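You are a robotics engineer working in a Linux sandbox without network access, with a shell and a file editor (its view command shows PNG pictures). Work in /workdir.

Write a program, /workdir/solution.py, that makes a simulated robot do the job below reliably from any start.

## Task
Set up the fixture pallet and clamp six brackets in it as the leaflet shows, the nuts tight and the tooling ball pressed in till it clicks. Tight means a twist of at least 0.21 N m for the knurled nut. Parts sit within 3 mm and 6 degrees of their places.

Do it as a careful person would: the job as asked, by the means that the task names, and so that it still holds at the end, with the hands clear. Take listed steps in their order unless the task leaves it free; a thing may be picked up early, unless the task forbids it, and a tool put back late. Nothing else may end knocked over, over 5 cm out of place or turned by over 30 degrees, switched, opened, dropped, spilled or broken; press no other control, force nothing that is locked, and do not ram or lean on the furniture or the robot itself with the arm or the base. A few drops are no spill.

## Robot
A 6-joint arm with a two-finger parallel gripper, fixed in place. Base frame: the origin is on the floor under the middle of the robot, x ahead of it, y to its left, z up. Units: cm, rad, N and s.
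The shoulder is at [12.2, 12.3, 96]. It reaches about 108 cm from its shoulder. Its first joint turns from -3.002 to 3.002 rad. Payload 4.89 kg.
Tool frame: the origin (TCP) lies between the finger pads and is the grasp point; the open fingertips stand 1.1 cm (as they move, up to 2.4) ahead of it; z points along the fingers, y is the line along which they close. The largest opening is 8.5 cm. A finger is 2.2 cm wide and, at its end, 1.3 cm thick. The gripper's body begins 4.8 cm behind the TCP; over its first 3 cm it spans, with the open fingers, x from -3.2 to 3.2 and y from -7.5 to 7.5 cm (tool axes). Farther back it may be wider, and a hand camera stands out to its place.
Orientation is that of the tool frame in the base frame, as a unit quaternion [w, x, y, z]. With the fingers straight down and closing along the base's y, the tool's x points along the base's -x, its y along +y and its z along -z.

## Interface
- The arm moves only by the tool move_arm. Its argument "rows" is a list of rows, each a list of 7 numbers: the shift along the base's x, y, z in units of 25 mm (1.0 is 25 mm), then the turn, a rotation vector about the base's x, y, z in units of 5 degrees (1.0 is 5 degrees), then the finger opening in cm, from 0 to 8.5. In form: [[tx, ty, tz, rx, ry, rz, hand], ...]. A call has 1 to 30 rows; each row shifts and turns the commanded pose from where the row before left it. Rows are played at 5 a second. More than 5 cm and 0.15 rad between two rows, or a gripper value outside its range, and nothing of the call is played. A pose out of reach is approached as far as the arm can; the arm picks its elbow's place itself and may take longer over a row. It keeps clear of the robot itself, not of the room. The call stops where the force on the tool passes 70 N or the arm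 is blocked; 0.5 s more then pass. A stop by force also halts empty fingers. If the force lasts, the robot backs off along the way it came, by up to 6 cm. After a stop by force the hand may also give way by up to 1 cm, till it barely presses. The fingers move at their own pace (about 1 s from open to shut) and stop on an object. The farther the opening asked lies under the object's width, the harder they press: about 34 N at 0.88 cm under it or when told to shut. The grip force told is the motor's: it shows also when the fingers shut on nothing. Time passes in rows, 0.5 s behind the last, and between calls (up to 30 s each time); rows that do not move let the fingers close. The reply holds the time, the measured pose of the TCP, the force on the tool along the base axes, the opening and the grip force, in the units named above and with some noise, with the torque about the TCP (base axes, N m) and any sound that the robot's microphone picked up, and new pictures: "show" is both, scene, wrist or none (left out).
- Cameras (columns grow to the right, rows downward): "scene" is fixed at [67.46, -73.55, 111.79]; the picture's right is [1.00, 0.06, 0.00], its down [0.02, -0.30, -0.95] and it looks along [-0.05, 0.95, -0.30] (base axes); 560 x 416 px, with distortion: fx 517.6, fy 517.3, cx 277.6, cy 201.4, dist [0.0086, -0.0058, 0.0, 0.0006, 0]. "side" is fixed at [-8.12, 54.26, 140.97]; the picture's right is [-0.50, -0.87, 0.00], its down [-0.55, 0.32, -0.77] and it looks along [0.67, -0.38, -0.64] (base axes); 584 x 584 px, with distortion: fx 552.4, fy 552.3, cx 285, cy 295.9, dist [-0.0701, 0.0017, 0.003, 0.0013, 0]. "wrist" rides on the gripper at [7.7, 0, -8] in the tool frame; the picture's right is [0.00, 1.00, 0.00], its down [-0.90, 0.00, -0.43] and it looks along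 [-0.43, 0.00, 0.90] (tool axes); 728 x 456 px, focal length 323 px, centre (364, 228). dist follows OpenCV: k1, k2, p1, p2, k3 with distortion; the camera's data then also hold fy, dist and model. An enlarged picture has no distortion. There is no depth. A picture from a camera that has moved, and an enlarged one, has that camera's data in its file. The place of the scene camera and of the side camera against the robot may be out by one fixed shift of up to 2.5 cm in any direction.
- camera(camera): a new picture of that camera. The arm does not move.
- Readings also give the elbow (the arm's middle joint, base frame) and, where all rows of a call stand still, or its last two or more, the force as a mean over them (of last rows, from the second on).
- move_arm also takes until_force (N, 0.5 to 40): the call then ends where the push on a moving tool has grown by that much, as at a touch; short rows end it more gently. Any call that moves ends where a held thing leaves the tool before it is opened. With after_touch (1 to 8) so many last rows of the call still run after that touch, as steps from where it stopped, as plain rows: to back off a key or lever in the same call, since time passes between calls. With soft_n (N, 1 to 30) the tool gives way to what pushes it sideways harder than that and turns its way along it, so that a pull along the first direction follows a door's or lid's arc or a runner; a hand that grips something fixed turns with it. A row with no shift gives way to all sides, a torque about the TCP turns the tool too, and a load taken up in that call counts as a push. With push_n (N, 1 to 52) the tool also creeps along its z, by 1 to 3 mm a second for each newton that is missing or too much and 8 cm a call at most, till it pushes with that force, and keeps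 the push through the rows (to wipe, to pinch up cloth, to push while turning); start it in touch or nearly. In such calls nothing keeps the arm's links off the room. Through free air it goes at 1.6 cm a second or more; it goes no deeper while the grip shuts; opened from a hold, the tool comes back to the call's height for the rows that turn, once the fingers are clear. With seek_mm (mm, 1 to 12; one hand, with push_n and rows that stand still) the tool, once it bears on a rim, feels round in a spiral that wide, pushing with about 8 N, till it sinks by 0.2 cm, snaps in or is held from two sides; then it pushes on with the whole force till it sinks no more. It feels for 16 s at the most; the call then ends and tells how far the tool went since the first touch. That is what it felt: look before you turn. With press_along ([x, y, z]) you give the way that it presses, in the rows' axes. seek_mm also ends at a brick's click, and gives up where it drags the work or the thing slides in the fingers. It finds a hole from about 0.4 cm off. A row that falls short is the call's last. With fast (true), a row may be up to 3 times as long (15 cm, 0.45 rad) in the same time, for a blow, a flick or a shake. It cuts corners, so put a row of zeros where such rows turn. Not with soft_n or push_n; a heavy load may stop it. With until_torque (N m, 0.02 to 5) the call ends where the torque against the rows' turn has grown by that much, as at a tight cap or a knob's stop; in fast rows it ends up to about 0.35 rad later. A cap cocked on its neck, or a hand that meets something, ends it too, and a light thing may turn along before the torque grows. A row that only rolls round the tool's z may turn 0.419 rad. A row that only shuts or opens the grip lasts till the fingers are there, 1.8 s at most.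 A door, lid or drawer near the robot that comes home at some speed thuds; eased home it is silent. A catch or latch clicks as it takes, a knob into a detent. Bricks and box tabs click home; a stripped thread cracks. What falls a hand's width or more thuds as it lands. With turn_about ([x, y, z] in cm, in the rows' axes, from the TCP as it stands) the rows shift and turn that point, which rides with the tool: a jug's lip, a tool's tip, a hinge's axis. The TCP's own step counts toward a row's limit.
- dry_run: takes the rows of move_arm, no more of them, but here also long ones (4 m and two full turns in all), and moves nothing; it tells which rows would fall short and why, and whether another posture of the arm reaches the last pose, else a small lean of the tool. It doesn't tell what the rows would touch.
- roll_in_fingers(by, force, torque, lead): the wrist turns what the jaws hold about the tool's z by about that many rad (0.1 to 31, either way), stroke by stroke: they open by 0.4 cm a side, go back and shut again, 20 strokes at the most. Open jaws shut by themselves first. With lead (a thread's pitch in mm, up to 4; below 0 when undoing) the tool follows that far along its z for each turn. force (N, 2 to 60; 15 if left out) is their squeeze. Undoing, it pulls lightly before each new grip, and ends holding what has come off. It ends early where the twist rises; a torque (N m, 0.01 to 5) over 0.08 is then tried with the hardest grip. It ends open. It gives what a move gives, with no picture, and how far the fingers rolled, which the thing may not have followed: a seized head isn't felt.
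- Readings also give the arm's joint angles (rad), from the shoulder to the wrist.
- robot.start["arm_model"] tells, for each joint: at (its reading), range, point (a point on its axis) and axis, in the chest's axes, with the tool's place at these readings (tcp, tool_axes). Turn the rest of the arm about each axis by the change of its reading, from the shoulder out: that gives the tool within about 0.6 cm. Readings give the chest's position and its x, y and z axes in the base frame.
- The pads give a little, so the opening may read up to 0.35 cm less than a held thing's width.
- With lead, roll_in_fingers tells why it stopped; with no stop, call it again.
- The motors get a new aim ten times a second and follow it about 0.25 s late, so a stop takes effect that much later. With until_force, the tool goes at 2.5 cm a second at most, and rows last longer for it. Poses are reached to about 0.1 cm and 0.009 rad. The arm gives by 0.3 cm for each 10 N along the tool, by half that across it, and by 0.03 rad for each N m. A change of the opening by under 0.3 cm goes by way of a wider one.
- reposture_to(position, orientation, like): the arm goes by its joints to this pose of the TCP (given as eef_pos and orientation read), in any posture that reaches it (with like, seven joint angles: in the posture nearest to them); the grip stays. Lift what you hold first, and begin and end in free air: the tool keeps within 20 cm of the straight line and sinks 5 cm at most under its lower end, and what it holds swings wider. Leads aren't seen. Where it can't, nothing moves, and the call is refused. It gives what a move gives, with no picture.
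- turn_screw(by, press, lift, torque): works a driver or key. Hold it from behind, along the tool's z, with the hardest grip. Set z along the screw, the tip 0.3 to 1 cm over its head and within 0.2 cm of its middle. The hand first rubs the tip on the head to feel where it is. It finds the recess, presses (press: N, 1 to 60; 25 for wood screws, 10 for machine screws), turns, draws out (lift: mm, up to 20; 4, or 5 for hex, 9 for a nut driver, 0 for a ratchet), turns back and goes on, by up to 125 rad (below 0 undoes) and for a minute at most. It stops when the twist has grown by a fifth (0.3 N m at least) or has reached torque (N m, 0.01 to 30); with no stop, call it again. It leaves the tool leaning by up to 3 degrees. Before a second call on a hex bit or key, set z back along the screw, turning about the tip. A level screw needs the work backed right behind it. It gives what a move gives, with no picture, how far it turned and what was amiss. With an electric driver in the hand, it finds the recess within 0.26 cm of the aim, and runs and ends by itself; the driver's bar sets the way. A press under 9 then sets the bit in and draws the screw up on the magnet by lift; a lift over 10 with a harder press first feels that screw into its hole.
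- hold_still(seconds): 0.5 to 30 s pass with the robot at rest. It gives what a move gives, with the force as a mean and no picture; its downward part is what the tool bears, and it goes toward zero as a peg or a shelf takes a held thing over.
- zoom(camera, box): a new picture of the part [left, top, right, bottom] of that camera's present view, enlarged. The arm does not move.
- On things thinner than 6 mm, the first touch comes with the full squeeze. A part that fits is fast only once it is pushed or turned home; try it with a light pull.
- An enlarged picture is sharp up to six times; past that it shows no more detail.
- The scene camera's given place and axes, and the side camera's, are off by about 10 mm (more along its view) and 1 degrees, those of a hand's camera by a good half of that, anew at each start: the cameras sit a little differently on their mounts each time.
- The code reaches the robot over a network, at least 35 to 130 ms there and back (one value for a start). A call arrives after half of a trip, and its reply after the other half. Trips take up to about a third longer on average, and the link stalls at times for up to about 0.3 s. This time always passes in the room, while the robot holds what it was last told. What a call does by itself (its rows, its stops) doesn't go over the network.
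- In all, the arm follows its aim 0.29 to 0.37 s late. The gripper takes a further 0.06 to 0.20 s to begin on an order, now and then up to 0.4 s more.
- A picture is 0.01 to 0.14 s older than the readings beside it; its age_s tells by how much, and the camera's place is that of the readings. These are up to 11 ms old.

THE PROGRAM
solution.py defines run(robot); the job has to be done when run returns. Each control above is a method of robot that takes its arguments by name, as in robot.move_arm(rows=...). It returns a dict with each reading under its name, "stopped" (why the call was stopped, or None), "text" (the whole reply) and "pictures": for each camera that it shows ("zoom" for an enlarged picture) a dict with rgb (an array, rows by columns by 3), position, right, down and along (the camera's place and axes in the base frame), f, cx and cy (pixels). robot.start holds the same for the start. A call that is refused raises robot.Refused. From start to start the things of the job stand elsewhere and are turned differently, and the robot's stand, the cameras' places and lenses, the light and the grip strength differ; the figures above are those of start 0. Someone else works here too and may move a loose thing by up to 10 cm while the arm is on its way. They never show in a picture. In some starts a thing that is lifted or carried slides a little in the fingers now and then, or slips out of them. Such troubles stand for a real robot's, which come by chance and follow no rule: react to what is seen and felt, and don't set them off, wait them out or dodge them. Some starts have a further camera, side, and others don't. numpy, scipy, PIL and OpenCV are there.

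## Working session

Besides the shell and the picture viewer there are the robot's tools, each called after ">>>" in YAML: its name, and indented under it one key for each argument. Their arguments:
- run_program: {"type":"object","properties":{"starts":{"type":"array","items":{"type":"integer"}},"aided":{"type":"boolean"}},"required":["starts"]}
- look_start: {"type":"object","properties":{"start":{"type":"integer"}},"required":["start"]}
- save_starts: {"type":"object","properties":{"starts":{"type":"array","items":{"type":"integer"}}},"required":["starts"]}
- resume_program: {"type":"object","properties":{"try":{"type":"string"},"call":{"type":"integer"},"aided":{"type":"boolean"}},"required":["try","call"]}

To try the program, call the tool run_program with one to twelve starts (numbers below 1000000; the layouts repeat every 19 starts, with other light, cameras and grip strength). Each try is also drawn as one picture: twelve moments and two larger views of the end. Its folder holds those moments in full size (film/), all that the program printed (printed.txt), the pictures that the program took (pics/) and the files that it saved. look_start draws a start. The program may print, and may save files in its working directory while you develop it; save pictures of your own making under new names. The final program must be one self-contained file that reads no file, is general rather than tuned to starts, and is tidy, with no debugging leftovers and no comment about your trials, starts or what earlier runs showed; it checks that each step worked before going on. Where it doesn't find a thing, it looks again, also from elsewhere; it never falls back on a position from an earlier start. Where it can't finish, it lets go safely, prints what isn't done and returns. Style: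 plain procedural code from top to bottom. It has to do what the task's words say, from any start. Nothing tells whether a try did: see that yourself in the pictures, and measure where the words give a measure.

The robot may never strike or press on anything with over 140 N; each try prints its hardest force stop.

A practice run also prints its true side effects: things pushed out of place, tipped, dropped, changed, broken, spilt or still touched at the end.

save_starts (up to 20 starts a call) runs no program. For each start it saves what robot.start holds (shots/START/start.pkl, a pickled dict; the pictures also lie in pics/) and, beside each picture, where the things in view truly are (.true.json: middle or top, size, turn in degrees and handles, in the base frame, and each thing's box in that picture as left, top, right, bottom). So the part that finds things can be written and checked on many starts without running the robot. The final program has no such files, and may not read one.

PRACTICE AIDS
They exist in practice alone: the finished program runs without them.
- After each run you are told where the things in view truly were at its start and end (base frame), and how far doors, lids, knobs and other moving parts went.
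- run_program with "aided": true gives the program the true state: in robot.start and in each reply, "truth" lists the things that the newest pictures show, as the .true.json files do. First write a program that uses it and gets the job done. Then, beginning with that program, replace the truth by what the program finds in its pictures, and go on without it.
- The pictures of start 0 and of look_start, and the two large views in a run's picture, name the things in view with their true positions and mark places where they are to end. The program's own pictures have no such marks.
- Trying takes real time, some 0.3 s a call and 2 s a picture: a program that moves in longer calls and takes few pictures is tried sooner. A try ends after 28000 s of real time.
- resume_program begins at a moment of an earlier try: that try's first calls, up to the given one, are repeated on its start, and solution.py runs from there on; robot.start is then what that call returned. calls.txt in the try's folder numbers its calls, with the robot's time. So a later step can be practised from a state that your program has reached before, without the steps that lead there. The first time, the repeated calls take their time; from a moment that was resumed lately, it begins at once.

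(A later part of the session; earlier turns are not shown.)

```bash
cd /workdir && sed -n 900,1300p solution.py
```

```text
            views.append(view)
            marks.append(project(view, apply(pose, corners)))
    if len(views) < 4:
        return False

    def scene_of(values):
        mount = cell["mount"] @ make_pose(values[4:7], values[7:])
        return [(dict(view, pose=view["tool"] @ mount), shifted(pallet, values[:4])) for view in views]

    def misses(values):
        return np.concatenate([(project(view, apply(pose, corners)) - mark).ravel()
                               for (view, pose), mark in zip(scene_of(values), marks)])

    rough = least_squares(misses, np.zeros(10), loss="soft_l1").x
    values = rough + fit_edges(model, lambda v: scene_of(rough + v), [1, 1, 1, 0.05, 1, 1, 1, 0.03, 0.03, 0.03],
                               (0.25, 0.15, 0.1, 0.07, 0.07))
    if np.median([agreement(view, model, pose, 0.08) for view, pose in scene_of(values)]) < 0.65:
        return False
    cell["pallet"] = flat_pose(*np.mean(gaps, 0)) @ shifted(pallet, values[:4])
    cell["offset"] = cell["offset"] + np.mean(gaps, 0)
    cell["mount"] = cell["mount"] @ make_pose(values[4:7], values[7:])
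    cell["bench"] = cell["pallet"][2, 3] + PALLET[4]
    return True


# ---------------------------------------------------------------- the map of the bench

GRID, GRID_CORNER, GRID_SHAPE = 0.4, (-68, -22), (190, 320)


def bench_grid(cell, height):
    """Points at a height above the bench, in rows and columns along the pallet's axes."""
    y, x = GRID * np.indices(GRID_SHAPE)
    return apply(cell["pallet"], np.stack([x, y, np.full(GRID_SHAPE, height)], -1) + (*GRID_CORNER, PALLET[4]))


def grid_index(cell, points):
    """The columns and rows of the grid under some points."""
    return np.rint((apply(inverse(cell["pallet"]), points)[..., :2] - GRID_CORNER) / GRID).astype(np.int32)


def grid_values(cell, grid, points):
    """The values of a map, or of a stack of maps, under some points."""
    columns, rows = np.moveaxis(grid_index(cell, points), -1, 0)
    return grid[..., rows.clip(0, GRID_SHAPE[0] - 1), columns.clip(0, GRID_SHAPE[1] - 1)]


def colour_share(views, points, names):
    """For each point, the share of the pictures showing it that have one of these colours there."""
    votes = seen = 0.0
    for view in views:
        clear = view["clear"]
        votes = votes + mask_at(view, clear & np.any([colours(view)[name] for name in names], 0), points)
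        seen = seen + mask_at(view, clear, points)
    return (votes / np.maximum(seen, 1)).astype(np.float32)


def bench_area(cell, views):
    """The cells of the grid that lie on the green bench, whatever stands on them."""
    green = (colour_share(views, bench_grid(cell, 0), ["green"]) > 0.6).astype(np.uint8)
    green = cv2.morphologyEx(green, cv2.MORPH_OPEN, disc(5))
    area = np.zeros_like(green)
    if green.any():
        cv2.fillConvexPoly(area, cv2.convexHull(cv2.findNonZero(green)), 1)
    return area


def open_bench(cell):
    """The cells of the bench that the hand can get at: within reach, and neither under nor behind anything tall."""
    foot, axis = bench_grid(cell, 0), cell["arm"]["shoulder"]
    tall = cv2.morphologyEx((cell["others"] > 9).astype(np.uint8), cv2.MORPH_OPEN, disc(4))
    screened = np.any([grid_values(cell, tall, axis + share * (foot - axis)) for share in np.linspace(0.6, 1, 20)], 0)
    return cell["area"] * (~screened & (np.hypot(*np.moveaxis(foot - axis, -1, 0)[:2]) < 115))


def known_things(cell, but=None):
    """The kinds and poses of the pallet, the parts on it and the loose parts, save one."""
    loose = [(part["kind"], part["pose"]) for part in cell["loose"] if part is not but]
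    return [("pallet", cell["pallet"])] + cell["placed"] + loose


def pieces_of(things):
    return [apply(pose, corners) for kind, pose in things for corners in MODELS[kind]["pieces"]]


def known_heights(cell, but=None):
    """How high the known things stand on each cell, without a part and without the stud that it may hang on."""
    heights = np.zeros(GRID_SHAPE, np.float32)
    for corners in sorted(pieces_of(known_things(cell, but)), key=lambda corners: corners[:, 2].max()):
        top = corners[:, 2].max()
        if but is None or span(corners.mean(0), but["pose"][:3, 3]) > 0.6 or top < but["pose"][2, 3] + 0.3:
            cv2.fillConvexPoly(heights, cv2.convexHull(grid_index(cell, corners)), top - cell["bench"])
    return heights


def without(cell, heights, kind, pose):
    """A map of heights with a part taken out of it, and with what the part lies on cut down to below it."""
    floor, footprint = underside(kind, pose) - cell["bench"], np.zeros(GRID_SHAPE, np.uint8)
    for corners in pieces_of([(kind, pose)]):
        cv2.fillConvexPoly(footprint, cv2.convexHull(grid_index(cell, corners)), 1)
    footprint = cv2.dilate(footprint, disc(2 if floor < 0.6 else 12))
    return np.where(footprint, np.minimum(heights, np.float32(max(0.0, floor - 0.6))), heights)


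def other_heights(cell, views):
    """How high anything else may stand on each cell: space is free where bare bench or a lower part shows through."""
    things, area = known_things(cell), cell["area"]
    filled = np.maximum.accumulate(area.any(1)[:, None] | (area > 0), 0)
    heights, levels = np.zeros(GRID_SHAPE, np.float32), (0.2, 0.7, 1.3, 2, 3, 4, 5.5, 7, 9, 12, 16, 22)
    for level, above in zip(levels, levels[1:]):
        points = bench_grid(cell, level)
        below = [corners for corners in pieces_of(things) if corners[:, 2].max() < cell["bench"] + level]
        for view in views:
            through = (colours(view)["bare"] | silhouette(view, below, 4)) & view["clear"]
            filled[filled] = ~mask_at(view, through, points[filled])
        heights[filled] = above
    for kind, pose in things:
        heights = without(cell, heights, kind, pose)
    if "fixtures" in cell:    # only low things come to lie in new places
        heights = np.minimum(heights, np.maximum(cell["others"], 5.5))
    return cv2.morphologyEx(heights, cv2.MORPH_OPEN, np.ones((2, 2), np.uint8))


def blue_heights(cell, views):
    """The blue things, which look as bare as the bench: the tray's rim and the blue sample."""
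    blue = (colour_share(views, bench_grid(cell, 1.2), ["blue"]) > 0.4) & (cv2.erode(cell["area"], disc(3)) > 0)
    blue, heights = cv2.erode(blue.astype(np.uint8), disc(1)), np.zeros(GRID_SHAPE, np.float32)
    for contour in cv2.findContours(blue, cv2.RETR_EXTERNAL, cv2.CHAIN_APPROX_SIMPLE)[0]:
        hull = cv2.convexHull(contour)
        if cv2.contourArea(hull) * GRID ** 2 > 100:
            cv2.polylines(heights, [hull], True, 2.0, 2)
        elif cv2.contourArea(hull) * GRID ** 2 > 3:
            cv2.polylines(heights, [hull], True, 3.8, 5)
    return heights


# ---------------------------------------------------------------- finding the loose parts

COUNT = {"nest": 3, "nut": 3, "strap": 3, "bracket": 6, "holder": 1, "washer": 3, "ball": 1}    # plainest first
COLOUR = {"nest": "orange", "bracket": "light", "strap": "dark", "washer": "grey", "nut": "red", "ball": "shiny",
          "holder": "grey"}
SURE, LIKELY, POSSIBLE = 0.7, 0.55, 0.33    # likenesses in the pictures of the whole bench
PLAIN_TO_SEE = {"nest": 0.65, "bracket": 0.55, "strap": 0.6, "washer": 0.66, "nut": 0.52, "ball": 0.6,
                "holder": 0.6}    # likenesses from close by
FLOORS = {"washer": (1.7, 0.8, 0.0)}    # above the bench: on a peg, on the pegs' plate, on the bench


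def new_part(kind, pose, moves=0, sure=False):
    """A loose part, with how often it has been moved and whether it has just been seen from all round."""
    return {"kind": kind, "pose": pose, "moves": moves, "sure": sure}


def forget(cell, part):
    cell["loose"] = [other for other in cell["loose"] if other is not part]


def still_needed(cell):
    return {kind: count - sum(kind == other for other, _ in cell["placed"]) for kind, count in COUNT.items()}


def lacking(cell, kind):
    return max(0, COUNT[kind] - sum(other == kind for other, _ in known_things(cell)))


def body_points(model):
    """Points well inside a model's outline."""
    points = np.vstack([edge[0] for edge in model["edges"]])
    return model["middle"] + 0.7 * (points[::len(points) // 60 + 1] - model["middle"])


def best_views(views, model, pose, count):
    """The pictures that show a part whole and largest."""
    points = apply(pose, model["middle"] + 1.6 * (body_points(model) - model["middle"]))
    shown = [mask_at(view, view["clear"], points).mean() for view in views]
    order = sorted(range(len(views)), key=lambda k: -shown[k] ** 3 * pixels_per_cm(views[k], pose))
    return [views[k] for k in order[:count] if shown[k] > max(0.5, 0.85 * max(shown))]


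def likeness(views, kind, pose, slack, tint=0.6):
    """From 0 to 1: how well the pictures show this part at this pose, by its edges and by a share of its colour."""
    model = MODELS[kind]
    points = apply(pose, body_points(model))
    tinted = np.mean([colour_share([view], points, [COLOUR[kind]]).mean() for view in views])
    return np.mean([agreement(view, model, pose, slack) for view in views]) * min(1.0, tinted / tint)


def fit_near(views, kind, place):
    """The upright part of a kind that suits the pictures best near a place: (likeness, pose)."""
    model = MODELS[kind]
    pose = flat_pose(*(place - model["middle"]))
    chosen = best_views(views, model, pose, 3 if kind in ROUND else 2)
    if not chosen:
        return 0.0, pose
    turns = np.radians(np.arange(0, 180, 6 if kind == "nest" else 9))
    score, pose = search(chosen, model, pose, *((1.6, [0], 0.12) if kind in ROUND else (3.0, turns, 0.3)))
    if score < 0.22:
        return 0.0, pose
    chosen = best_views(views, model, pose, 3) or chosen
    pose = refine(chosen, model, pose, (0.5, 0.5, 0.3, 1e-4 if kind in ROUND else 0.1), (0.5, 0.3, 0.2))
    return likeness(chosen, kind, pose, 0.12), pose


def find_parts(cell, views):
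    """What looks like an upright part of a kind that is lacking: (likeness, kind, pose), the likeliest first."""
    foot = bench_grid(cell, 0)
    room = cell["open"] * (known_heights(cell) == 0)
    things = room * (colour_share(views, foot, ["green", "blue"]) < 0.3)
    bulky = cv2.morphologyEx(things, cv2.MORPH_OPEN, disc(int(4.5 / GRID)), borderValue=0)
    room = cv2.erode(room, disc(1))
    clutter = cv2.GaussianBlur(things.astype(np.float32), (0, 0), 2 / GRID)
    prior = room * (1 - cv2.dilate(bulky, disc(3))) * (1.3 - clutter)
    parts = []
    for kind in COUNT:
        found, size = [], np.array(SIZE[kind][:2])
        for floor in FLOORS.get(kind, (0.0,)):
            points = bench_grid(cell, floor + MODELS[kind]["middle"][2])
            share = cv2.GaussianBlur(colour_share(views, points, [COLOUR[kind]]), (0, 0), 0.25 * size.min() / GRID)
            merit = (share > (0.7 if kind in ROUND else 0.55)) * share * (prior + room * (kind in ("nest", "nut")))
            while merit.max() > 0 and sum(score > SURE for score, _ in found) < lacking(cell, kind):
                place = points.reshape(-1, 3)[merit.argmax()]
                merit[np.hypot(*np.moveaxis(points - place, -1, 0)[:2]) < (1.5 if kind in ROUND else 2.6)] = 0
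                score, pose = fit_near(views, kind, place)
                pose = raised(pose, max(0.0, cell["bench"] - pose[2, 3]))
                rivals = [item for item in found if span(pose[:3, 3], item[1][:3, 3]) < 0.8 * size.min()]
                if score > max([POSSIBLE] + [item[0] for item in rivals]):
                    found = [item for item in found if all(item is not rival for rival in rivals)] + [(score, pose)]
                if score > LIKELY:
                    covered = (np.abs(apply(inverse(pose), foot)[..., :2]) < size / 2 + 0.5).all(-1)
                    merit[covered] = prior[covered] = 0
        parts += [(score, kind, pose) for score, pose in found]
    return sorted(parts, key=lambda item: -item[0])


def with_ends_told(view, pose):
    """A bracket's pose, turned end for end if the picture shows its side and the bores there the other way round."""
    other, sight = pose @ flat_pose(0, 0, 0, np.pi), unit(view["pose"][:3, 3] - pose[:3, 3])
    gain = agreement(view, MODELS["bores"], other, 0.06) - agreement(view, MODELS["bores"], pose, 0.06)
    return other if gain > 0.1 and abs(sight @ pose[:3, 0]) > 0.25 else pose


def look_closely(cell, kind, pose):
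    """Measure a loose part from just above it; gives its pose, or None if it is not there."""
    model, fits, level = MODELS[kind], [], abs(pose[2, 2]) > 0.99
    view = close_view(cell, middle_of(kind, pose), max(SIZE[kind]) / 2 + 1.4)
    turns = [0] if kind in ROUND and level else np.radians(np.arange(-12, 13, 3))
    tint = 0.38 if kind == "bracket" else 0.6    # a bracket's side mirrors what it stands on
    for number, start in enumerate([pose, turned_over(kind, pose)] if kind in ("strap", "nut") and level else [pose]):
        for _, fit in peaks([view], model, start, 1.2, turns, 0.08, 3):
            fit = refine([view], model, fit, (0.3, 0.3, 0.1, 0.05 if len(turns) > 1 else 1e-4), (0.3, 0.2, 0.1, 0.06))
            chamfers = agreement(view, MODELS["chamfers"], fit, 0.06) if kind == "strap" else 0.0
            fits.append((likeness([view], kind, fit, 0.05, tint) + 0.4 * chamfers - 0.04 * number, fit))
    pose = best_of(fits)[1]
    if likeness([view], kind, pose, 0.05, tint) < PLAIN_TO_SEE[kind] - 0.12 * (not upright(pose)):
        return None
    if underside(kind, pose) < cell["bench"] + 0.15:
        pose = raised(pose, cell["bench"] - underside(kind, pose))
        pose = refine([view], model, pose, (0.3, 0.3, 1e-4, 1e-4), (0.1, 0.06))
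    return with_ends_told(view, pose) if kind == "bracket" else pose


def survey(cell):
    """Look over the whole bench, each time from other places, map it and note the parts found; gives the pictures."""
    views, rounds = [], ((0, 0, 38, 0), (7, 5, 33, 0.7), (-6, -4, 33, -0.7), (3, 9, 42, 0.3))
    dx, dy, distance, turn = rounds[cell["surveys"] % 4]
    for x, y, lean in ((-42, 5, -0.35), (-15, 5, -0.35), (10, 5, -0.35), (30, 5, -0.35),
                       (30, 27, 0.05), (8, 27, 0.05), (-16, 27, 0.05), (-42, 27, 0.05)):
        point = apply(cell["pallet"], (x + dx, y + dy, PALLET[4]))
        pose = viewpoint(cell, point, distance, lean + 0.02 * dy * (y > 10))
        if views:
            move(cell, [pose], 0, rest=2)
        else:
            travel(cell, pose, 0)
        views.append(wide_view(cell))
    cell["surveys"] += 1
    cell["area"] = bench_area(cell, views)
    cell["others"], cell["blue"] = other_heights(cell, views), blue_heights(cell, views)
    cell["open"] = open_bench(cell)
    for score, kind, pose in find_parts(cell, views):
        if not lacking(cell, kind) or any(span(part["pose"][:3, 3], pose[:3, 3]) < 2 for part in cell["loose"]):
            continue
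        if score < SURE:
            stopped = travel(cell, viewpoint(cell, middle_of(kind, pose), 22, 0, turn))
            pose = None if stopped else look_closely(cell, kind, pose)
        if pose is not None:
            cell["loose"].append(new_part(kind, pose))
    cell["others"] = other_heights(cell, views)
    rims = cv2.dilate(cell["blue"] + 1 - cell["area"], disc(3))
    cell.setdefault("fixtures", (cell["others"] + rims > 0).astype(np.uint8))
    return views


# ---------------------------------------------------------------- finding a part that has fallen or been moved

def focus_on(cell, view, kind):
    """The view with only those edges left that have the kind's colour and belong to nothing known or bulky."""
    things, masks = known_things(cell), colours(view)
    scale = view["f"] / (view["pose"][2, 3] - cell["bench"])
    strange = ~(masks["green"] | masks["blue"] | silhouette(view, pieces_of(things), 3))
    depth = cv2.distanceTransform(cv2.medianBlur(strange.astype(np.uint8), 5), cv2.DIST_L2, 5)
    limit = max(4.2, 0.5 * sorted(SIZE[kind])[1] + 1.8) * scale
    slight = cv2.distanceTransform((depth < limit).astype(np.uint8), cv2.DIST_L2, 5) > limit + 4
    focus = cv2.dilate(masks[COLOUR[kind]].astype(np.uint8), disc(3)) * (view["clear"] & slight)
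    for other, pose in things:
        for pixel in seen_edges(view, MODELS[other], pose)[1]:
            cv2.circle(focus, pixel.round().astype(int).tolist(), int(0.14 * pixels_per_cm(view, pose)) + 1, 0, -1)
    return dict(view, focus=focus.astype(np.float32))


def look_round(cell, place, distance, radius):
    """Pictures of a place from three sides."""
    views, by_leaflet = [], apply(inverse(cell["pallet"]), place)[1] > 14
    for turn, lean in ((0.0, -0.1 if by_leaflet else -CAMERA_PITCH), (-1.0, 0.15), (1.0, 0.15)):
        travel(cell, viewpoint(cell, place, distance, lean, turn), OPEN)
        views.append(close_view(cell, place, radius))
    return views


def attitudes(kind):
    """Ways in which a part may lean, about 15 degrees apart."""
    for tilt in np.radians(np.arange(0, 181, 15)):
        count = 1 if kind in ROUND else max(1, 2 * round(6 * np.sin(tilt)))
        for spin in np.arange(count) * np.pi / count:
            yield make_pose(turn=(0, tilt, 0)) @ flat_pose(0, 0, 0, spin)


def guess_poses(cell, views, kind, place, radius):
    """Rough poses of a part near a place: flat on the bench on each of its sides, or the likeliest ways to lean."""
    model, flat, leaning = MODELS[kind], [], []
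    step, turns = 0.055 * np.sqrt(np.prod(sorted(SIZE[kind])[1:])), np.arange(24) * np.pi / 12
    for side, _ in SIDES[kind]:
        pose = resting_pose(kind, flat_pose(*(place - model["middle"])), side, cell["bench"])
        ways = turns if side[2] ** 2 < 1 else [0] if kind in ROUND else turns / 2
        flat += [fit for _, fit in peaks(views, model, pose, radius, ways, step, 3)]
    step = 0.06 * max(SIZE[kind]) if radius > 5 else step
    for lying in attitudes(kind):
        pose = flat_pose(*place) @ lying @ flat_pose(*-model["middle"])
        pose = search(views[:1], model, pose, radius, turns, step)[1]
        shifts = np.arange(-5, 5, step / 2)[:, None] * unit(middle_of(kind, pose) - views[0]["pose"][:3, 3])
        shifts = shifts[underside(kind, pose) + shifts[:, 2] > cell["bench"] - 0.5]
        if len(shifts):
            scores = sum(slide_scores(view, model, pose, shifts, step) * len(seen_edges(view, model, pose)[0]) ** 0.5
                         for view in views)
            leaning.append((scores.max(), flat_pose(*shifts[scores.argmax()]) @ pose))
    return flat + [pose for _, pose in sorted(leaning, key=lambda item: -item[0])[:16]]


def fit_any_way_up(cell, views, kind, place, radius):
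    """The part of a kind, lying any way up within radius of a place, that suits the pictures best: (likeness, pose)."""
    model, size = MODELS[kind], max(SIZE[kind])
    sharp = [focus_on(cell, view, kind) for view in views]
    heights = cv2.dilate(np.maximum(known_heights(cell), 2.0), disc(3))

    def fitted(pose):
        reaches = size * np.array([0.1, 0.07, 0.05, 0.03, 0.02])
        pose = refine(views, model, pose, (0.6, 0.6, 0.6, 0.2, 0.2, 0.2), reaches)
        support = grid_values(cell, heights, apply(pose, POINTS[kind])).max()
        score = likeness(sharp, kind, pose, 0.07)
        if kind == "bracket":
            ends = [pose, pose @ flat_pose(0, 0, 0, np.pi)]
            bores = max(np.mean([agreement(view, MODELS["bores"], end, 0.07) for view in views]) for end in ends)
            score *= 1 + 0.5 * max(0.0, bores - 0.4)
        if kind == "washer":    # seen edge on, it has too few edges to be told from other things
            score *= min(1.0, 0.65 + 0.7 * abs(pose[2, 2]))
        return score * (-0.5 < underside(kind, pose) - cell["bench"] < support + 0.5), pose

    best = best_of([fitted(pose) for pose in guess_poses(cell, sharp, kind, place, radius)])
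    for _ in range(3):
        if not 0.1 < best[0] < 0.75:
            break
        middle, steps = flat_pose(*model["middle"]), np.vstack([np.eye(3), -np.eye(3)])
        nudges = [make_pose(shift=0.17 * size * step) for step in steps]
        nudges += [make_pose(turn=turn) for turn in (*0.3 * steps, *np.pi * steps[:2])]
        better = best_of([fitted(best[1] @ middle @ nudge @ inverse(middle)) for nudge in nudges])
        if better[0] < best[0] + 0.01:
            break
        best = better
    return best


def hunt(cell, kind, place):
    """Look round a place for a part, first from afar and then from close by, and note it; True if one is there."""
    place = np.array([place[0], place[1], cell["bench"] + 3])
    score, pose = fit_any_way_up(cell, look_round(cell, place, 31, 14), kind, place, 12)
    if score > 0.2 and grid_values(cell, cv2.dilate(cell["open"], disc(3)), pose[:3, 3]):
        place = middle_of(kind, pose)
        score, pose = fit_any_way_up(cell, look_round(cell, place, 24, max(SIZE[kind]) / 2 + 2.5), kind, place, 2)
    if score < (0.6 if grid_values(cell, cv2.dilate(cell["fixtures"], disc(1)), middle_of(kind, pose)) else 0.46):
        return False
    if kind == "washer" and pose[2, 2] < 0:
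        pose = turned_over(kind, pose)
    if pose[2, 2] > 0.998:
        pose = resting_pose(kind, pose, -UP, pose[2, 3])
    pose = raised(pose, max(0.0, cell["bench"] - underside(kind, pose)))
    cell["loose"] = [part for part in cell["loose"] if span(part["pose"][:3, 3], pose[:3, 3]) > 1.5]
    cell["loose"].append(new_part(kind, pose, sure=score > 0.55))
    return True


def stray_map(cell, views, kind):
    """How likely a lost part is to lie on each cell: where something small and new shows, or on the pallet."""
    points = bench_grid(cell, 0.8)
```

```bash
cd /workdir && sed -n 1300,1620p solution.py
```

```text
    points = bench_grid(cell, 0.8)
    things = (colour_share(views, points, ["shiny", "red", "orange"]) > 0.6).astype(np.uint8)
    small = cv2.morphologyEx(things, cv2.MORPH_TOPHAT, disc(int((0.5 * min(SIZE[kind][:2]) + 2) / GRID)))
    unknown = cv2.dilate(cell["open"], disc(2)) * (cv2.dilate(known_heights(cell), disc(2)) == 0)
    merit = small * unknown * (0.3 + colour_share(views, points, [COLOUR[kind]])) * (1.15 - cell["fixtures"])
    merit = cv2.GaussianBlur(merit.astype(np.float32), (0, 0), 0.8 / GRID)
    for x in (-8, 8):
        column, row = grid_index(cell, apply(cell["pallet"], (x, 1, 0)))
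        merit[row, column] = 0.5
    return merit


def search_bench(cell, kind):
    """Look anew for the loose parts of a kind: survey the bench, then look closer at the likeliest places."""
    cell["loose"] = [part for part in cell["loose"] if part["kind"] != kind]
    views, points = survey(cell), bench_grid(cell, 0)
    for _ in range(3):
        if lacking(cell, kind):
            visits = sum(np.linalg.norm(points - place, axis=2) < 9 for other, place in cell["hunts"] if other == kind)
            cell["hunts"].append((kind, points.reshape(-1, 3)[(stray_map(cell, views, kind) * 0.3 ** visits).argmax()]))
            hunt(cell, *cell["hunts"][-1])


# ---------------------------------------------------------------- choosing a grasp

# A grip: the hand's possible turns in the part's frame, the part's width between the fingers, the grip's middle,
# how far the fingertips go past that middle, how low on the part they may go, and whether it can be fitted so.
ALONG_X, ALONG_Y = np.outer([0, 1], np.pi * UP), np.outer([-0.5, 0.5], np.pi * UP)
ANY, BOSS_FLATS = np.outer(np.arange(24) / 12, np.pi * UP), np.outer(np.arange(0.5, 8) / 4, np.pi * UP)
TOP_TO_FOOT = np.outer([-0.5, 0.5], (np.pi, 0, 0))
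GRIPS = {"nest": [(BOSS_FLATS, 1.7, (0, 0, 2.4), 1.05, 1.32, True), (ANY, 1.75, (0, 0, 2.4), 1.05, 1.32, False),
                  (ALONG_X, 7.76, (0, 0, 0.7), 0.6, 0.12, False)],
         "bracket": [(ALONG_X, 5.8, (0, 0, 3.44), 1.7, 0.9, True), (ALONG_X, 5.8, (0, 0, 3.44), 0.85, 0.9, True),
                     (ALONG_Y, 0.8, (0, 0, 3.3), 2.0, 0.9, False), (ALONG_X, 6.58, (0, 0, 0.55), 0.6, 0.12, False),
                     (TOP_TO_FOOT, 3.0, (0, 0, 1.5), 0.8, -9, False)],
         "strap": [(ALONG_X, 2.78, (0, 0, 0.6), 0.48, 0.12, True), (ALONG_Y, 7.6, (0, 0, 0.55), 0.6, 0.12, False),
                   (ALONG_X, 2.78, (1.6, 0, 0.6), 0.48, 0.12, False),
                   (ALONG_X, 2.78, (-1.6, 0, 0.6), 0.48, 0.12, False), (TOP_TO_FOOT, 1.2, (0, 0, 0.6), 1.0, -9, False)],
         "washer": [(ANY, 2.37, (0, 0, 0.3), 0.75, -0.45, True)],
         "nut": [(ANY, 2.95, (0, 0, 1.2), 1.03, 0.15, True), (TOP_TO_FOOT, 1.8, (0, 0, 0.9), 1.0, -9, False)],
         "ball": [(ANY, 1.57, (0, 0, 1.9), 0.46, 1.42, True), (ANY, 1.57, (0, 0, 1.9), 0.8, 0.15, False),
                  (TOP_TO_FOOT, 4.25, (0, 0, 2.13), 0.6, -9, False)]}
LEANS = np.radians([0, 10, 20, 30, 38, 45, -10, -20, -30, -40, -50, -57])
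FINGER_HALF = 1.1
STAND_OFF = 5.5


def obstacle_maps(cell, part=None):
    """Height maps of what stands round a part, with several margins, and the cost of reaching into each."""
    known, others = known_heights(cell, part), cell["others"]
    if part:
        others = without(cell, others, part["kind"], part["pose"])
    maps = [known, cv2.dilate(known, disc(1)), cv2.dilate(known, disc(3)),
            cv2.erode(others, disc(3)), others, cv2.dilate(others, disc(2)),
            cell["blue"], cv2.dilate(cell["blue"], disc(1))]
    return np.array(maps), np.array([6, 2, 0.3, 3, 1.5, 0.3, 3, 1])


def clash(cell, maps, tool, gaps):
    """The cost of having the hand at a pose, with its fingers at each of some gaps."""
    points = np.vstack([apply(tool, hand_points(gap)) for gap in gaps] + [forearm_points(cell, tool)])
    above = points[:, 2] - cell["bench"]
    depths = (grid_values(cell, maps[0], points) - above).max(1).clip(0)
    return 100.0 * (above.min() < 0.03) + maps[1] @ np.log2(1 + 2 * depths)


def placings(cell, kind, target, held):
    """The ways round that the part may sit at its target and the arm can put it there, the easiest first."""
    poses = [target @ flat_pose(0, 0, 0, turn) for turn in ((0,) if kind == "bracket" else (0, np.pi))]
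    poses = [pose for pose in poses if reachable(cell, raised(pose, 9) @ inverse(held), 0.5)]
    return sorted(poses, key=lambda pose: abs(posture(cell, pose @ inverse(held))[1]))


def resting_side(kind, held):
    """The side, underside first, on to which a held part can be let drop without the hand touching the bench.

    Gives that side and the direction in the part that points down as it is let go, or None.
    """
    body = hand_points(OPEN)[hand_points(OPEN)[:, 2] < -3]
    for side, tilt in SIDES[kind]:
        down = held[:3, :3] @ side
        lean = np.arctan2(down[0], down[2])
        down = apply(make_pose(turn=(0, -np.sign(lean) * np.clip(abs(lean) - 0.5, 0, tilt), 0)), down)
        hand_is_clear = (body @ down).max() < (apply(held, POINTS[kind]) @ down).max() - 0.1
        if hand_is_clear and down[2] > 0.5 and abs(down[1]) < 0.3:
            return side, down @ held[:3, :3]
    return None


def finger_place(past, floors, asides):
    """How well the fingers cover a grip's middle, how far they go past it and how far they shift along their width.

    They keep above some floors, each given by its depth under that middle and by the fingers' lean on it.
    """
    places = []
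    for aside in asides:
        depth = min([past] + [(height - FINGER_HALF * abs(np.sin(lean)) - aside * np.sin(lean)) / np.cos(lean)
                              for height, lean in floors if np.cos(lean) > 0.1])
        places.append((min(depth, FINGER_HALF - abs(aside)) - 0.01 * abs(aside), depth, aside))
    return max(places)


def grasp_options(cell, part):
    """Every way to take a part as it lies, with a first cost that leaves its surroundings aside."""
    kind, pose, options = part["kind"], part["pose"], []
    if kind in ROUND:
        bearing = bearing_of(cell, pose[:3, 3])
        front = (0.02 * np.cos(bearing), 0.02 * np.sin(bearing), 1) @ pose[:3, :3]
        pose = pose @ flat_pose(0, 0, 0, np.arctan2(front[1], front[0]))
    on_peg = kind == "washer" and 1.4 < pose[2, 3] - cell["bench"] < 2.0
    floor = underside(kind, pose) + (-0.48 if on_peg else 0.12)
    for number, (turns, width, middle, past, lowest, fit) in enumerate(GRIPS[kind]):
        for turn in turns:
            frame = pose @ make_pose(middle, turn)
            plumb, cant = np.arctan2(-frame[2, 0], frame[2, 2]), abs(frame[2, 1])
            if cant > 0.6:
                continue
            for swing in np.unique(np.r_[0, plumb + LEANS].round(3)):
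                lean = wrap(swing - plumb)
                floors = [(frame[2, 3] - floor - cant * width / 2, lean), (middle[2] - lowest, swing),
                          (frame[2, 3] - cell["bench"] - 0.1 - cant * (width / 2 + 1.7), lean)]
                cover, depth, aside = finger_place(past, floors, (0,) if swing == 0 else (0, -0.35, 0.35, -0.7, 0.7))
                if abs(lean) > 1.01 or cover < 0.02 or (lowest > 0.5 and abs(wrap(swing)) > 1.6):
                    continue
                tool = frame @ tool_pose((0, 0, 0), 0, swing) @ flat_pose(aside, 0, depth - finger_reach(width))
                held = inverse(tool) @ (pose @ flat_pose(0, 0, 0, turn[2]) if kind in ROUND else pose)
                options.append({"cost": 0.3 * number + abs(lean) + cant + 3 * max(0.0, 0.17 - cover), "kind": kind,
                                "tool": tool, "held": held, "width": width, "depth": depth, "fit": fit and swing == 0})
    return options


def alike(pose, other, distance):
    return (np.abs(difference(pose, other)) < (distance, distance, distance, 0.3, 0.3, 0.3)).all()


def plan_grasp(cell, part, target, maps, favourite=None, loyalty=0.0):
    """The cheapest grasp of a part, or None; a grasp that is not fit for placing serves to move or turn it first.

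    Any grasp unlike a favourite tool pose costs loyalty more.
    """
    best, detour = {"cost": 50.0}, 1 + part["moves"]
    options = grasp_options(cell, part)
    for grasp in sorted(options, key=lambda grasp: grasp["cost"] + 2 * detour * (not grasp["fit"])):
        tool, cost = grasp["tool"], grasp["cost"]
        if cost + 2 * detour * (not grasp["fit"]) > best["cost"]:
            break
        if not (reachable(cell, tool, 0.6) and reachable(cell, raised(tool, 3), 0.3)):
            continue
        fit = grasp["fit"] and bool(placings(cell, part["kind"], target, grasp["held"]))
        if not fit:
            rest = resting_side(part["kind"], grasp["held"])
            if rest is None:
                continue
            side, down = rest
            cost += detour * (5 + 3 * round(side[2])) + 0.8 * np.arccos(min(1.0, grasp["held"][2, :3] @ down)) ** 3
        cost += 0.04 * abs(posture(cell, tool)[1])
        cost += 0.08 * np.linalg.norm(difference(tool, cell["tool"])[3:]) * (span(tool[:3, 3], cell["tool"][:3, 3]) < 6)
        cost += 4.0 * sum(alike(tool, other, 0.6) for other in cell["failed grasps"])
        if favourite is not None and not alike(tool, favourite, 1.5):
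            cost += loyalty
        for room, extra in ((1.5, 0.0), (0.7, 0.35)):
            if cost + extra < best["cost"]:
                opening = min(OPEN, grasp["width"] + room)
                total = cost + extra + clash(cell, maps, tool, (opening, grasp["width"]))
                if total < best["cost"]:
                    best = dict(grasp, cost=total, fit=fit, opening=opening, part=part)
    return best if "tool" in best else None


def on_pallet(cell, part):
    local = apply(inverse(cell["pallet"]) @ part["pose"], POINTS[part["kind"]])
    return bool(((np.abs(local[:, 0]) < PALLET[1]) & (local[:, 1] > PALLET[2]) & (local[:, 1] < PALLET[3])).any())


def easiest_part(cell, kind, target):
    """The loose part of a kind to take next: one that is in the way on the pallet, else the easiest; or None."""
    choices = [(-np.inf, None)]
    for part in cell["loose"]:
        grasp = part["kind"] == kind and plan_grasp(cell, part, target, obstacle_maps(cell, part))
        if grasp:
            choices.append((30 * on_pallet(cell, part) + 2 * part["moves"] - grasp["cost"], part))
    return best_of(choices)[1]


# ---------------------------------------------------------------- picking a part up and standing it down

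def backed_off(cell, tool):
    """The pose from which a grasp is approached."""
    for distance in (STAND_OFF, 4.0):
        pose = tool @ flat_pose(0, 0, -distance)
        if reachable(cell, pose, 0.3):
            break
    return pose


def let_go(cell, opening):
    cell["grasp"] = None
    move(cell, [], opening, rest=3)
    move(cell, [backed_off(cell, cell["aim"])], stride=1.5, rest=1)


def holding(cell):
    return cell["gap"] > 0.3 and cell["reply"]["grip_force"] > 8


def holding_well(cell):
    """True if the fingers are as far apart as the part is wide where it was gripped, and have stayed so."""
    grasp = cell["grasp"]
    return holding(cell) and -0.4 < cell["gap"] - grasp["width"] < 0.3 and cell["gap"] > grasp["gap"] - 0.24


def close_on(cell, grasp):
    """Go down round a part and shut the fingers; True if they hold it, else they let go again.

    If a finger comes down on something beside the part, the shallower grasp serves only to move the part.
    """
    tool = grasp["tool"]
    move(cell, [tool @ flat_pose(0, 0, -4.5)], grasp["opening"], stride=1.0, rest=1, until_force=12)
    for _ in range(2):
        if not move(cell, [tool @ flat_pose(0, 0, -0.6)], stride=0.5, until_force=6):
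            move(cell, [tool], stride=0.2, rest=1, until_force=6)
        short = np.linalg.norm(difference(tool, cell["tool"])[:3])
        if short < 0.4:
            settle(cell, tool)
            break
    if short < max(0.4, grasp["depth"] + 0.25):
        move(cell, [], 0, rest=2)
        held = inverse(cell["tool"]) @ tool @ grasp["held"]
        cell["grasp"] = dict(grasp, plan=grasp, held=held, gap=cell["gap"], fit=grasp["fit"] and short < 0.4)
        if holding_well(cell):
            return True
    let_go(cell, grasp["opening"])
    return False


def hover_over(cell, part, target):
    """Go over a part and measure it, till the grasp that suits it best is the one under the hand; gives it, or None."""
    kind, hover = part["kind"], np.eye(4)
    sure, part["sure"] = part["sure"], False
    for loyalty in (0.0, 0.3, 1.5, 4.0):
        grasp = plan_grasp(cell, part, target, obstacle_maps(cell, part), hover, loyalty)
        if grasp is None or alike(grasp["tool"], hover, 1.5):
            return grasp
        hover = grasp["tool"]
        if travel(cell, backed_off(cell, hover), grasp["opening"]):
            cell["failed grasps"].append(hover)
            return None
        seen = look_closely(cell, kind, part["pose"])
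        if seen is not None:
            part["pose"] = seen
        elif not sure:
            forget(cell, part)
            hunt(cell, kind, part["pose"][:3, 3])
            return None
    return None


def pick(cell, part, target):
    """Take a part and lift it; True if it came up in the fingers."""
    grasp = hover_over(cell, part, target)
    if grasp is None:
        return False
    if close_on(cell, grasp):
        if not (move(cell, [raised(cell["aim"], 3)], stride=0.5, until_force=25) and holding(cell)):
            forget(cell, part)
            cell["others"] = without(cell, cell["others"], part["kind"], part["pose"])
            return holding(cell)
        move(cell, [grasp["tool"]], stride=0.5, until_force=6)
        let_go(cell, grasp["opening"])
    cell["failed grasps"].append(grasp["tool"])
    return False


def measure_held(cell):
    """Measure how the part lies in the fingers, in which it may have slid or swung; False if it is not held well."""
    if not holding_well(cell):
        return False
    grasp = cell["grasp"]
    kind, fits, down = grasp["kind"], [(0.4, None)], -cell["tool"][2, :3]
    view = close_view(cell, middle_of(kind, cell["tool"] @ grasp["held"]) - 0.4 * UP, max(SIZE[kind]) / 2 + 1.0)
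    for pitch, twist in [(0, 0), (-0.15, 0), (0.15, 0)] + [(0, -0.1), (0, 0.1)] * (kind == "nest"):
        for slide in (0, 0.3, 0.6, 0.9, 1.2, -0.3, -0.6):
            start = shifted(grasp["held"], np.r_[slide * down, 0, pitch, twist])
            held = shifted(start, fit_edges(MODELS[kind], lambda v: [(view, view["tool"] @ shifted(start, v))],
                                            (0.3, 0.2, 0.3, 0.02, 0.08, 0.03), (0.35, 0.25, 0.15, 0.08, 0.05)))
            fits.append((agreement(view, MODELS[kind], view["tool"] @ held, 0.04), held))
            if fits[-1][0] > 0.7:
                break
        if best_of(fits)[0] > 0.6:
            break
    if best_of(fits)[1] is not None:
        grasp["held"] = inverse(cell["tool"]) @ view["tool"] @ best_of(fits)[1]
    return True


def free_spots(cell, maps, release):
    """For each way round, a few places well apart at which there is room to let the held part go: (cost, shift)."""
    grasp, spots = cell["grasp"], []
    bare = (maps[0][[0, 4, 6]].max(0) == 0) * cv2.erode(cell["open"], disc(5))
    room = GRID * cv2.distanceTransform(bare, cv2.DIST_L2, 5)
    places = bench_grid(cell, 0)[::4, ::4][room[::4, ::4] > 1]
    for turn in np.arange(-6, 6) * np.pi / 6:
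        points = apply(flat_pose(0, 0, 0, turn) @ release, POINTS[grasp["kind"]])
        spare = grid_values(cell, room, places[:, None] + points).min(1, initial=4.0)
        costs = 3 / (spare + 0.01) + 0.015 * np.linalg.norm(places - cell["tool"][:3, 3], axis=1) + 0.05 * abs(turn)
        found = []
        while len(found) < 8 and costs.min(initial=6) < 6:
            cost, place = costs.min(), places[costs.argmin()]
            costs[np.linalg.norm(places - place, axis=1) < 6] = 6
            tool = flat_pose(*place, turn) @ release @ inverse(grasp["held"])
            if reachable(cell, tool) and reachable(cell, backed_off(cell, tool)):
                cost += clash(cell, maps, raised(tool, 0.6), (grasp["opening"],))
                found.append((cost, flat_pose(*place, turn)))
        spots += found
    return sorted(spots, key=lambda item: item[0])


def choose_spot(cell, target):
    """Where the held part can be taken well again: its poses as it is let go and at rest; else where it came from."""
    grasp, maps = cell["grasp"], obstacle_maps(cell)
    kind, (side, down) = grasp["kind"], resting_side(grasp["kind"], grasp["held"]) or (-UP, -UP)
```

```bash
cd /workdir && sed -n 1620,1881p solution.py
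```

```text
    kind, (side, down) = grasp["kind"], resting_side(grasp["kind"], grasp["held"]) or (-UP, -UP)
    release = resting_pose(kind, cell["tool"] @ grasp["held"], down, 0)
    release = flat_pose(*-middle_of(kind, release)[:2], 0) @ release
    rest = resting_pose(kind, release, side, 0)
    least, best = 40.0, (grasp["tool"] @ grasp["held"],) * 2
    for cost, shift in free_spots(cell, maps, release):
        later = cost + 2 * (side[2] > -1) < least and plan_grasp(cell, new_part(kind, shift @ rest), target, maps)
        if later and cost + later["cost"] < least:
            least, best = cost + later["cost"], (shift @ release, shift @ rest)
    return best


def set_down(cell, target):
    """Stand the held part down where it is easy to take again, and note it there."""
    grasp, (release, rest) = cell["grasp"], choose_spot(cell, target)
    travel(cell, raised(release, 2.5) @ inverse(grasp["held"]))
    if not holding(cell):
        return
    measure_held(cell)
    if not move(cell, [raised(release, 1) @ inverse(grasp["held"])], stride=0.5, until_force=6):
        move(cell, [raised(release, -0.3) @ inverse(grasp["held"])], stride=0.15, until_force=4)
    let_go(cell, grasp["opening"])
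    cell["loose"].append(new_part(grasp["kind"], rest, grasp["part"]["moves"] + 1))


# ---------------------------------------------------------------- fitting a part

# Heights in the pallet's frame: of a seated part's underside, of the first thing that it meets on its way down,
# and of what the fingertips would meet.
SEAT = {"nest": 0.0, "bracket": 0.8, "strap": 3.8, "washer": 5.0, "nut": 5.6, "ball": 0.3}
ENTRY = {"nest": STUD_TOP, "bracket": 1.2, "strap": STUD_TOP, "washer": STUD_TOP, "nut": STUD_TOP, "ball": BUSH[2]}
TIP_FLOOR = {"nest": 0.0, "bracket": 1.2, "strap": 3.0, "washer": 5.0, "nut": 5.0, "ball": BUSH[2]}
NUT_PITCH_MM = 1.25
TWIST_ASKED, TWIST_ENOUGH = 0.33, 0.24    # N m; tight means 0.21


def targets(cell):
    """Every part and its place, in the leaflet's order."""
    places = [("nest", x, 0, 0) for x in STUDS]
    places += [("bracket", x + side, 0, 0) for x in STUDS for side in (-2.4, 2.4)]
    places += [("strap", x, 0, 0) for x in STUDS]
    places += [(kind, x, 0, np.pi / 2) for kind in ("washer", "nut") for x in STUDS]
    places += [("ball", *BUSH[:2], np.pi / 2)]
    return [(kind, cell["pallet"] @ flat_pose(x, y, SEAT[kind], yaw)) for kind, x, y, yaw in places]


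def height_left(cell, place):
    """How far the held part is above its seat."""
    return (cell["tool"] @ cell["grasp"]["held"])[2, 3] - place[2, 3]


def lower(cell, place, height, force):
    """Lower the held part towards a height above its seat, until it presses with the force."""
    goal = raised(place, height) @ inverse(cell["grasp"]["held"])
    return move(cell, [raised(cell["aim"], goal[2, 3] - cell["aim"][2, 3])], stride=0.3, until_force=force)


def line_up(cell, pose):
    """Bring the held part to a pose, as exactly as the arm can."""
    goal = pose @ inverse(cell["grasp"]["held"])
    move(cell, [goal], stride=0.8, rest=1, until_force=10)
    settle(cell, goal)


def start_thread(cell):
    """Give the held nut a first turn while pressing it on to its stud; True if it then resists a light pull."""
    turn = np.clip(cell["arm"]["roll"] - 0.2 - posture(cell, cell["aim"])[1], 0, 1.3)
    move(cell, [cell["aim"] @ flat_pose(0, 0, 0, turn)], rest=2, push_n=5)
    return bool(move(cell, [raised(cell["aim"], 0.5)], stride=0.1, until_force=4))


def insert(cell, place):
    """Put the held part in its place; False if it will not go there or has left the fingers."""
    grasp = cell["grasp"]
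    kind, entry = grasp["kind"], ENTRY[grasp["kind"]] - SEAT[grasp["kind"]]
    if travel(cell, raised(place, entry + 2.2) @ inverse(grasp["held"])):
        return False
    for attempt in range(5):
        if not measure_held(cell):
            return False
        aside = flat_pose(0.09 * np.cos(2.2 * attempt), 0.09 * np.sin(2.2 * attempt), 0) if attempt > 1 else np.eye(4)
        line_up(cell, raised(place @ aside, entry + 0.4))
        tips = (cell["tool"][2, 3] - finger_reach(grasp["width"])) - height_left(cell, place) - cell["pallet"][2, 3]
        stop_at = max(-0.3, TIP_FLOOR[kind] + 0.05 - tips)
        enough = {"nut": entry + 0.1, "ball": entry - 0.5}.get(kind, max(stop_at, 0) + 0.15)
        if kind == "nest" and (not lower(cell, place, entry - 1.0, 8) or height_left(cell, place) < entry - 0.5):
            lower(cell, place, 1.1, 25)
            if not measure_held(cell):
                return False
            if abs(difference(cell["tool"] @ grasp["held"], place)[5]) > 0.012:
                line_up(cell, raised(place, 1.1))
        lower(cell, place, stop_at, 8)
        if (height_left(cell, place) > enough and not measure_held(cell)) or height_left(cell, place) > entry + 0.6:
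            return False
        if enough < height_left(cell, place) < entry - 0.5:
            lower(cell, place, stop_at, 18)
        if height_left(cell, place) < enough + 0.35 * (kind == "nest") and (kind != "nut" or start_thread(cell)):
            return holding(cell)
        move(cell, [raised(cell["aim"], max(0.5, entry + 1.0 - height_left(cell, place)))], stride=0.8, rest=1)
    return False


def tighten(cell, place):
    """Run the held nut down; True if it takes the twist asked, or if the fingers slip at one that is enough."""
    for _ in range(6):
        lead = NUT_PITCH_MM if height_left(cell, place) > 0.05 else 0.1
        reply = note(cell, cell["robot"].roll_in_fingers(by=31, force=15, torque=TWIST_ASKED, lead=lead))
        cell["aim"] = cell["tool"]
        if reply["stopped"]:
            slip = re.search(r"slip, at about ([\d.]+) N m", reply["stopped"])
            return float(slip[1]) >= TWIST_ENOUGH if slip else "rose to the torque" in reply["stopped"]
    return False


def press_home(cell):
    """Press the held ball into the bush until it clicks, and on to its seat; True if the click was heard."""
    for force in (15, 22, 30, 38):
        move(cell, [raised(cell["aim"], -1.5)], stride=0.1, until_force=force)
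        if "snap" in cell["heard"]:
            move(cell, [raised(cell["aim"], -1.0)], stride=0.1, until_force=10)
            return True
    return False


def measure_seat(cell, kind, target):
    """The pose of the part that is at a target under the hand; None if none is to be seen there."""
    model, fits = MODELS[kind], [(0.45, None)]
    view = close_view(cell, middle_of(kind, target), max(SIZE[kind]) / 2 + 0.8)
    neighbours = [(other, pose) for other, pose in cell["placed"] if span(pose[:3, 3], target[:3, 3]) < 8]
    add_screens(view, pieces_of(neighbours))
    play = 0.15 if kind == "bracket" else 0.05
    for height in (0, 0.4, 0.8):
        pose = raised(target, height)
        if kind not in ROUND and (height or kind == "strap"):
            pose = search([view], model, pose, 0.2, np.radians(np.arange(-90, 90, 2)), 0.08)[1]
        pose = refine([view], model, pose, (play, play, 0.2, 1e-4 if kind in ROUND else 0.02), (0.3, 0.2, 0.1, 0.06))
        fits.append((likeness([view], kind, pose, 0.05), pose))
        if fits[-1][0] > 0.8:
            break
    pose = best_of(fits)[1]
    return with_ends_told(view, pose) if kind == "bracket" and pose is not None else pose


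def seated(pose, target):
    return (np.abs(difference(pose, target)) < (0.2, 0.2, 0.27, 1, 1, 0.06)).all()


def note_seat(cell, kind, target):
    """Count the part at a target under the hand as placed if it sits well, else as loose; look round if it is gone."""
    pose = measure_seat(cell, kind, target)
    if pose is None:
        hunt(cell, kind, target[:3, 3])
    elif seated(pose, target):
        cell["placed"].append((kind, target))
    else:
        cell["loose"].append(new_part(kind, pose))


def fasten(cell, place, target):
    """Tighten the held nut or press the held ball home; take hold of it again if it is not both fast and down."""
    plan = cell["grasp"]["plan"]
    kind = plan["kind"]
    for tries_left in (2, 1, 0):
        fast = tighten(cell, place) if kind == "nut" else press_home(cell)
        felt = raised(target, height_left(cell, place))
        let_go(cell, plan["width"] + 1.2)
        seen = measure_seat(cell, kind, target)
        down = seated(felt if seen is None else seen, target)
        if (fast and down) or seen is None or not tries_left:
            break
        if not close_on(cell, dict(plan, tool=raised(place, seen[2, 3] - place[2, 3]) @ inverse(plan["held"]))):
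            break
    if (fast and down) or (seen is not None and (fast or down)):
        cell["placed"].append((kind, target))
        if not (fast and down):
            cell["faults"].append(f"a {kind} is not down on its seat" if fast else f"a {kind} may not be fast")
    elif seen is not None:
        cell["loose"].append(new_part(kind, seen))
    else:
        hunt(cell, kind, target[:3, 3])


def check_placed(cell, near=None):
    """Look again at the uppermost parts that lie loose on the pallet, or at those of them near a point."""
    for kind, target in list(cell["placed"]):
        covered = any(span(pose[:3, 3], target[:3, 3]) < 3 and pose[2, 3] > target[2, 3] + 0.3
                      for _, pose in cell["placed"])
        if not (covered or kind in ("nut", "ball") or (near is not None and span(near, target[:3, 3]) > 14)):
            travel(cell, viewpoint(cell, middle_of(kind, target), 20, 0), OPEN)
            cell["placed"] = [item for item in cell["placed"] if item[1] is not target]
            note_seat(cell, kind, target)


def fit_part(cell, part, target):
    """Take a part and fit it at the target, or stand it where it can be taken better; if it falls, look for it."""
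    kind, mishap = part["kind"], None
    if pick(cell, part, target):
        grasp, cell["heard"] = cell["grasp"], ""
        places = placings(cell, kind, target, grasp["held"]) if grasp["fit"] and holding_well(cell) else []
        if not (places and insert(cell, places[0])):
            mishap = target[:3, 3] if places else None
            if holding(cell):
                set_down(cell, target)
        elif kind in ("nut", "ball"):
            fasten(cell, places[0], target)
        else:
            let_go(cell, grasp["width"] + 1.2)
            note_seat(cell, kind, target)
    if cell["grasp"]:
        mishap, cell["grasp"] = cell["tool"][:3, 3], None
    if mishap is not None:
        if kind != "nut":    # the washers cannot leave their studs, and a fallen nut may hide one
            check_placed(cell, mishap)
        hunt(cell, kind, mishap)


# ---------------------------------------------------------------- the job

def assemble(cell):
    """Fill the empty places, kind by kind and from the far end, until all are filled or there is no more headway."""
    places, most, setbacks, stage = targets(cell), 0, 0, "nest"
    survey(cell)
    while setbacks < 20:
        empty = [(kind, target) for kind, target in places if all(target is not pose for _, pose in cell["placed"])]
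        if not empty:
            return
        kind = empty[0][0]
        if kind != stage:
            stage = kind
            check_placed(cell)
            continue
        sources = [part["pose"][:3, 3] for part in cell["loose"] if part["kind"] == kind]
        target = max((pose for other, pose in empty if other == kind),
                     key=lambda pose: sum(span(source, pose[:3, 3]) for source in sources))
        part = easiest_part(cell, kind, target)
        if part:
            fit_part(cell, part, target)
        else:
            search_bench(cell, kind)
        setbacks = 0 if len(cell["placed"]) > most else setbacks + (1 if part else 3)
        most = max(most, len(cell["placed"]))


def run(robot):
    """Find the pallet, calibrate the hand camera on it, fit the parts, lift the hand clear and tell what is left."""
    cell = open_cell(robot)
    try:
        for _ in range(3):
            pallet = find_pallet(cell)
            if pallet is not None and calibrate(cell, pallet):
                assemble(cell)
                move(cell, [raised(cell["aim"], 10)], rest=1)
                break
    except robot.Refused as refusal:
        print("The robot refused a call:", refusal)
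        cell["aim"] = cell["tool"]
        if cell["grasp"]:
            move(cell, [raised(cell["aim"], -15)], stride=0.5, until_force=5)
            let_go(cell, cell["grasp"]["opening"])
    left = [f"{count} x {kind} not fitted" for kind, count in still_needed(cell).items() if count and kind in SEAT]
    left += cell["faults"]
    print(f"Not done: {', '.join(left)}." if left else "All parts are fitted, tight and checked.")
```

```bash
cd /workdir && cp solution.py solution_v7_clean.py && md5sum solution.py
```

```text
51e27f74dac227d2fe99453932b39cfc  solution.py
```

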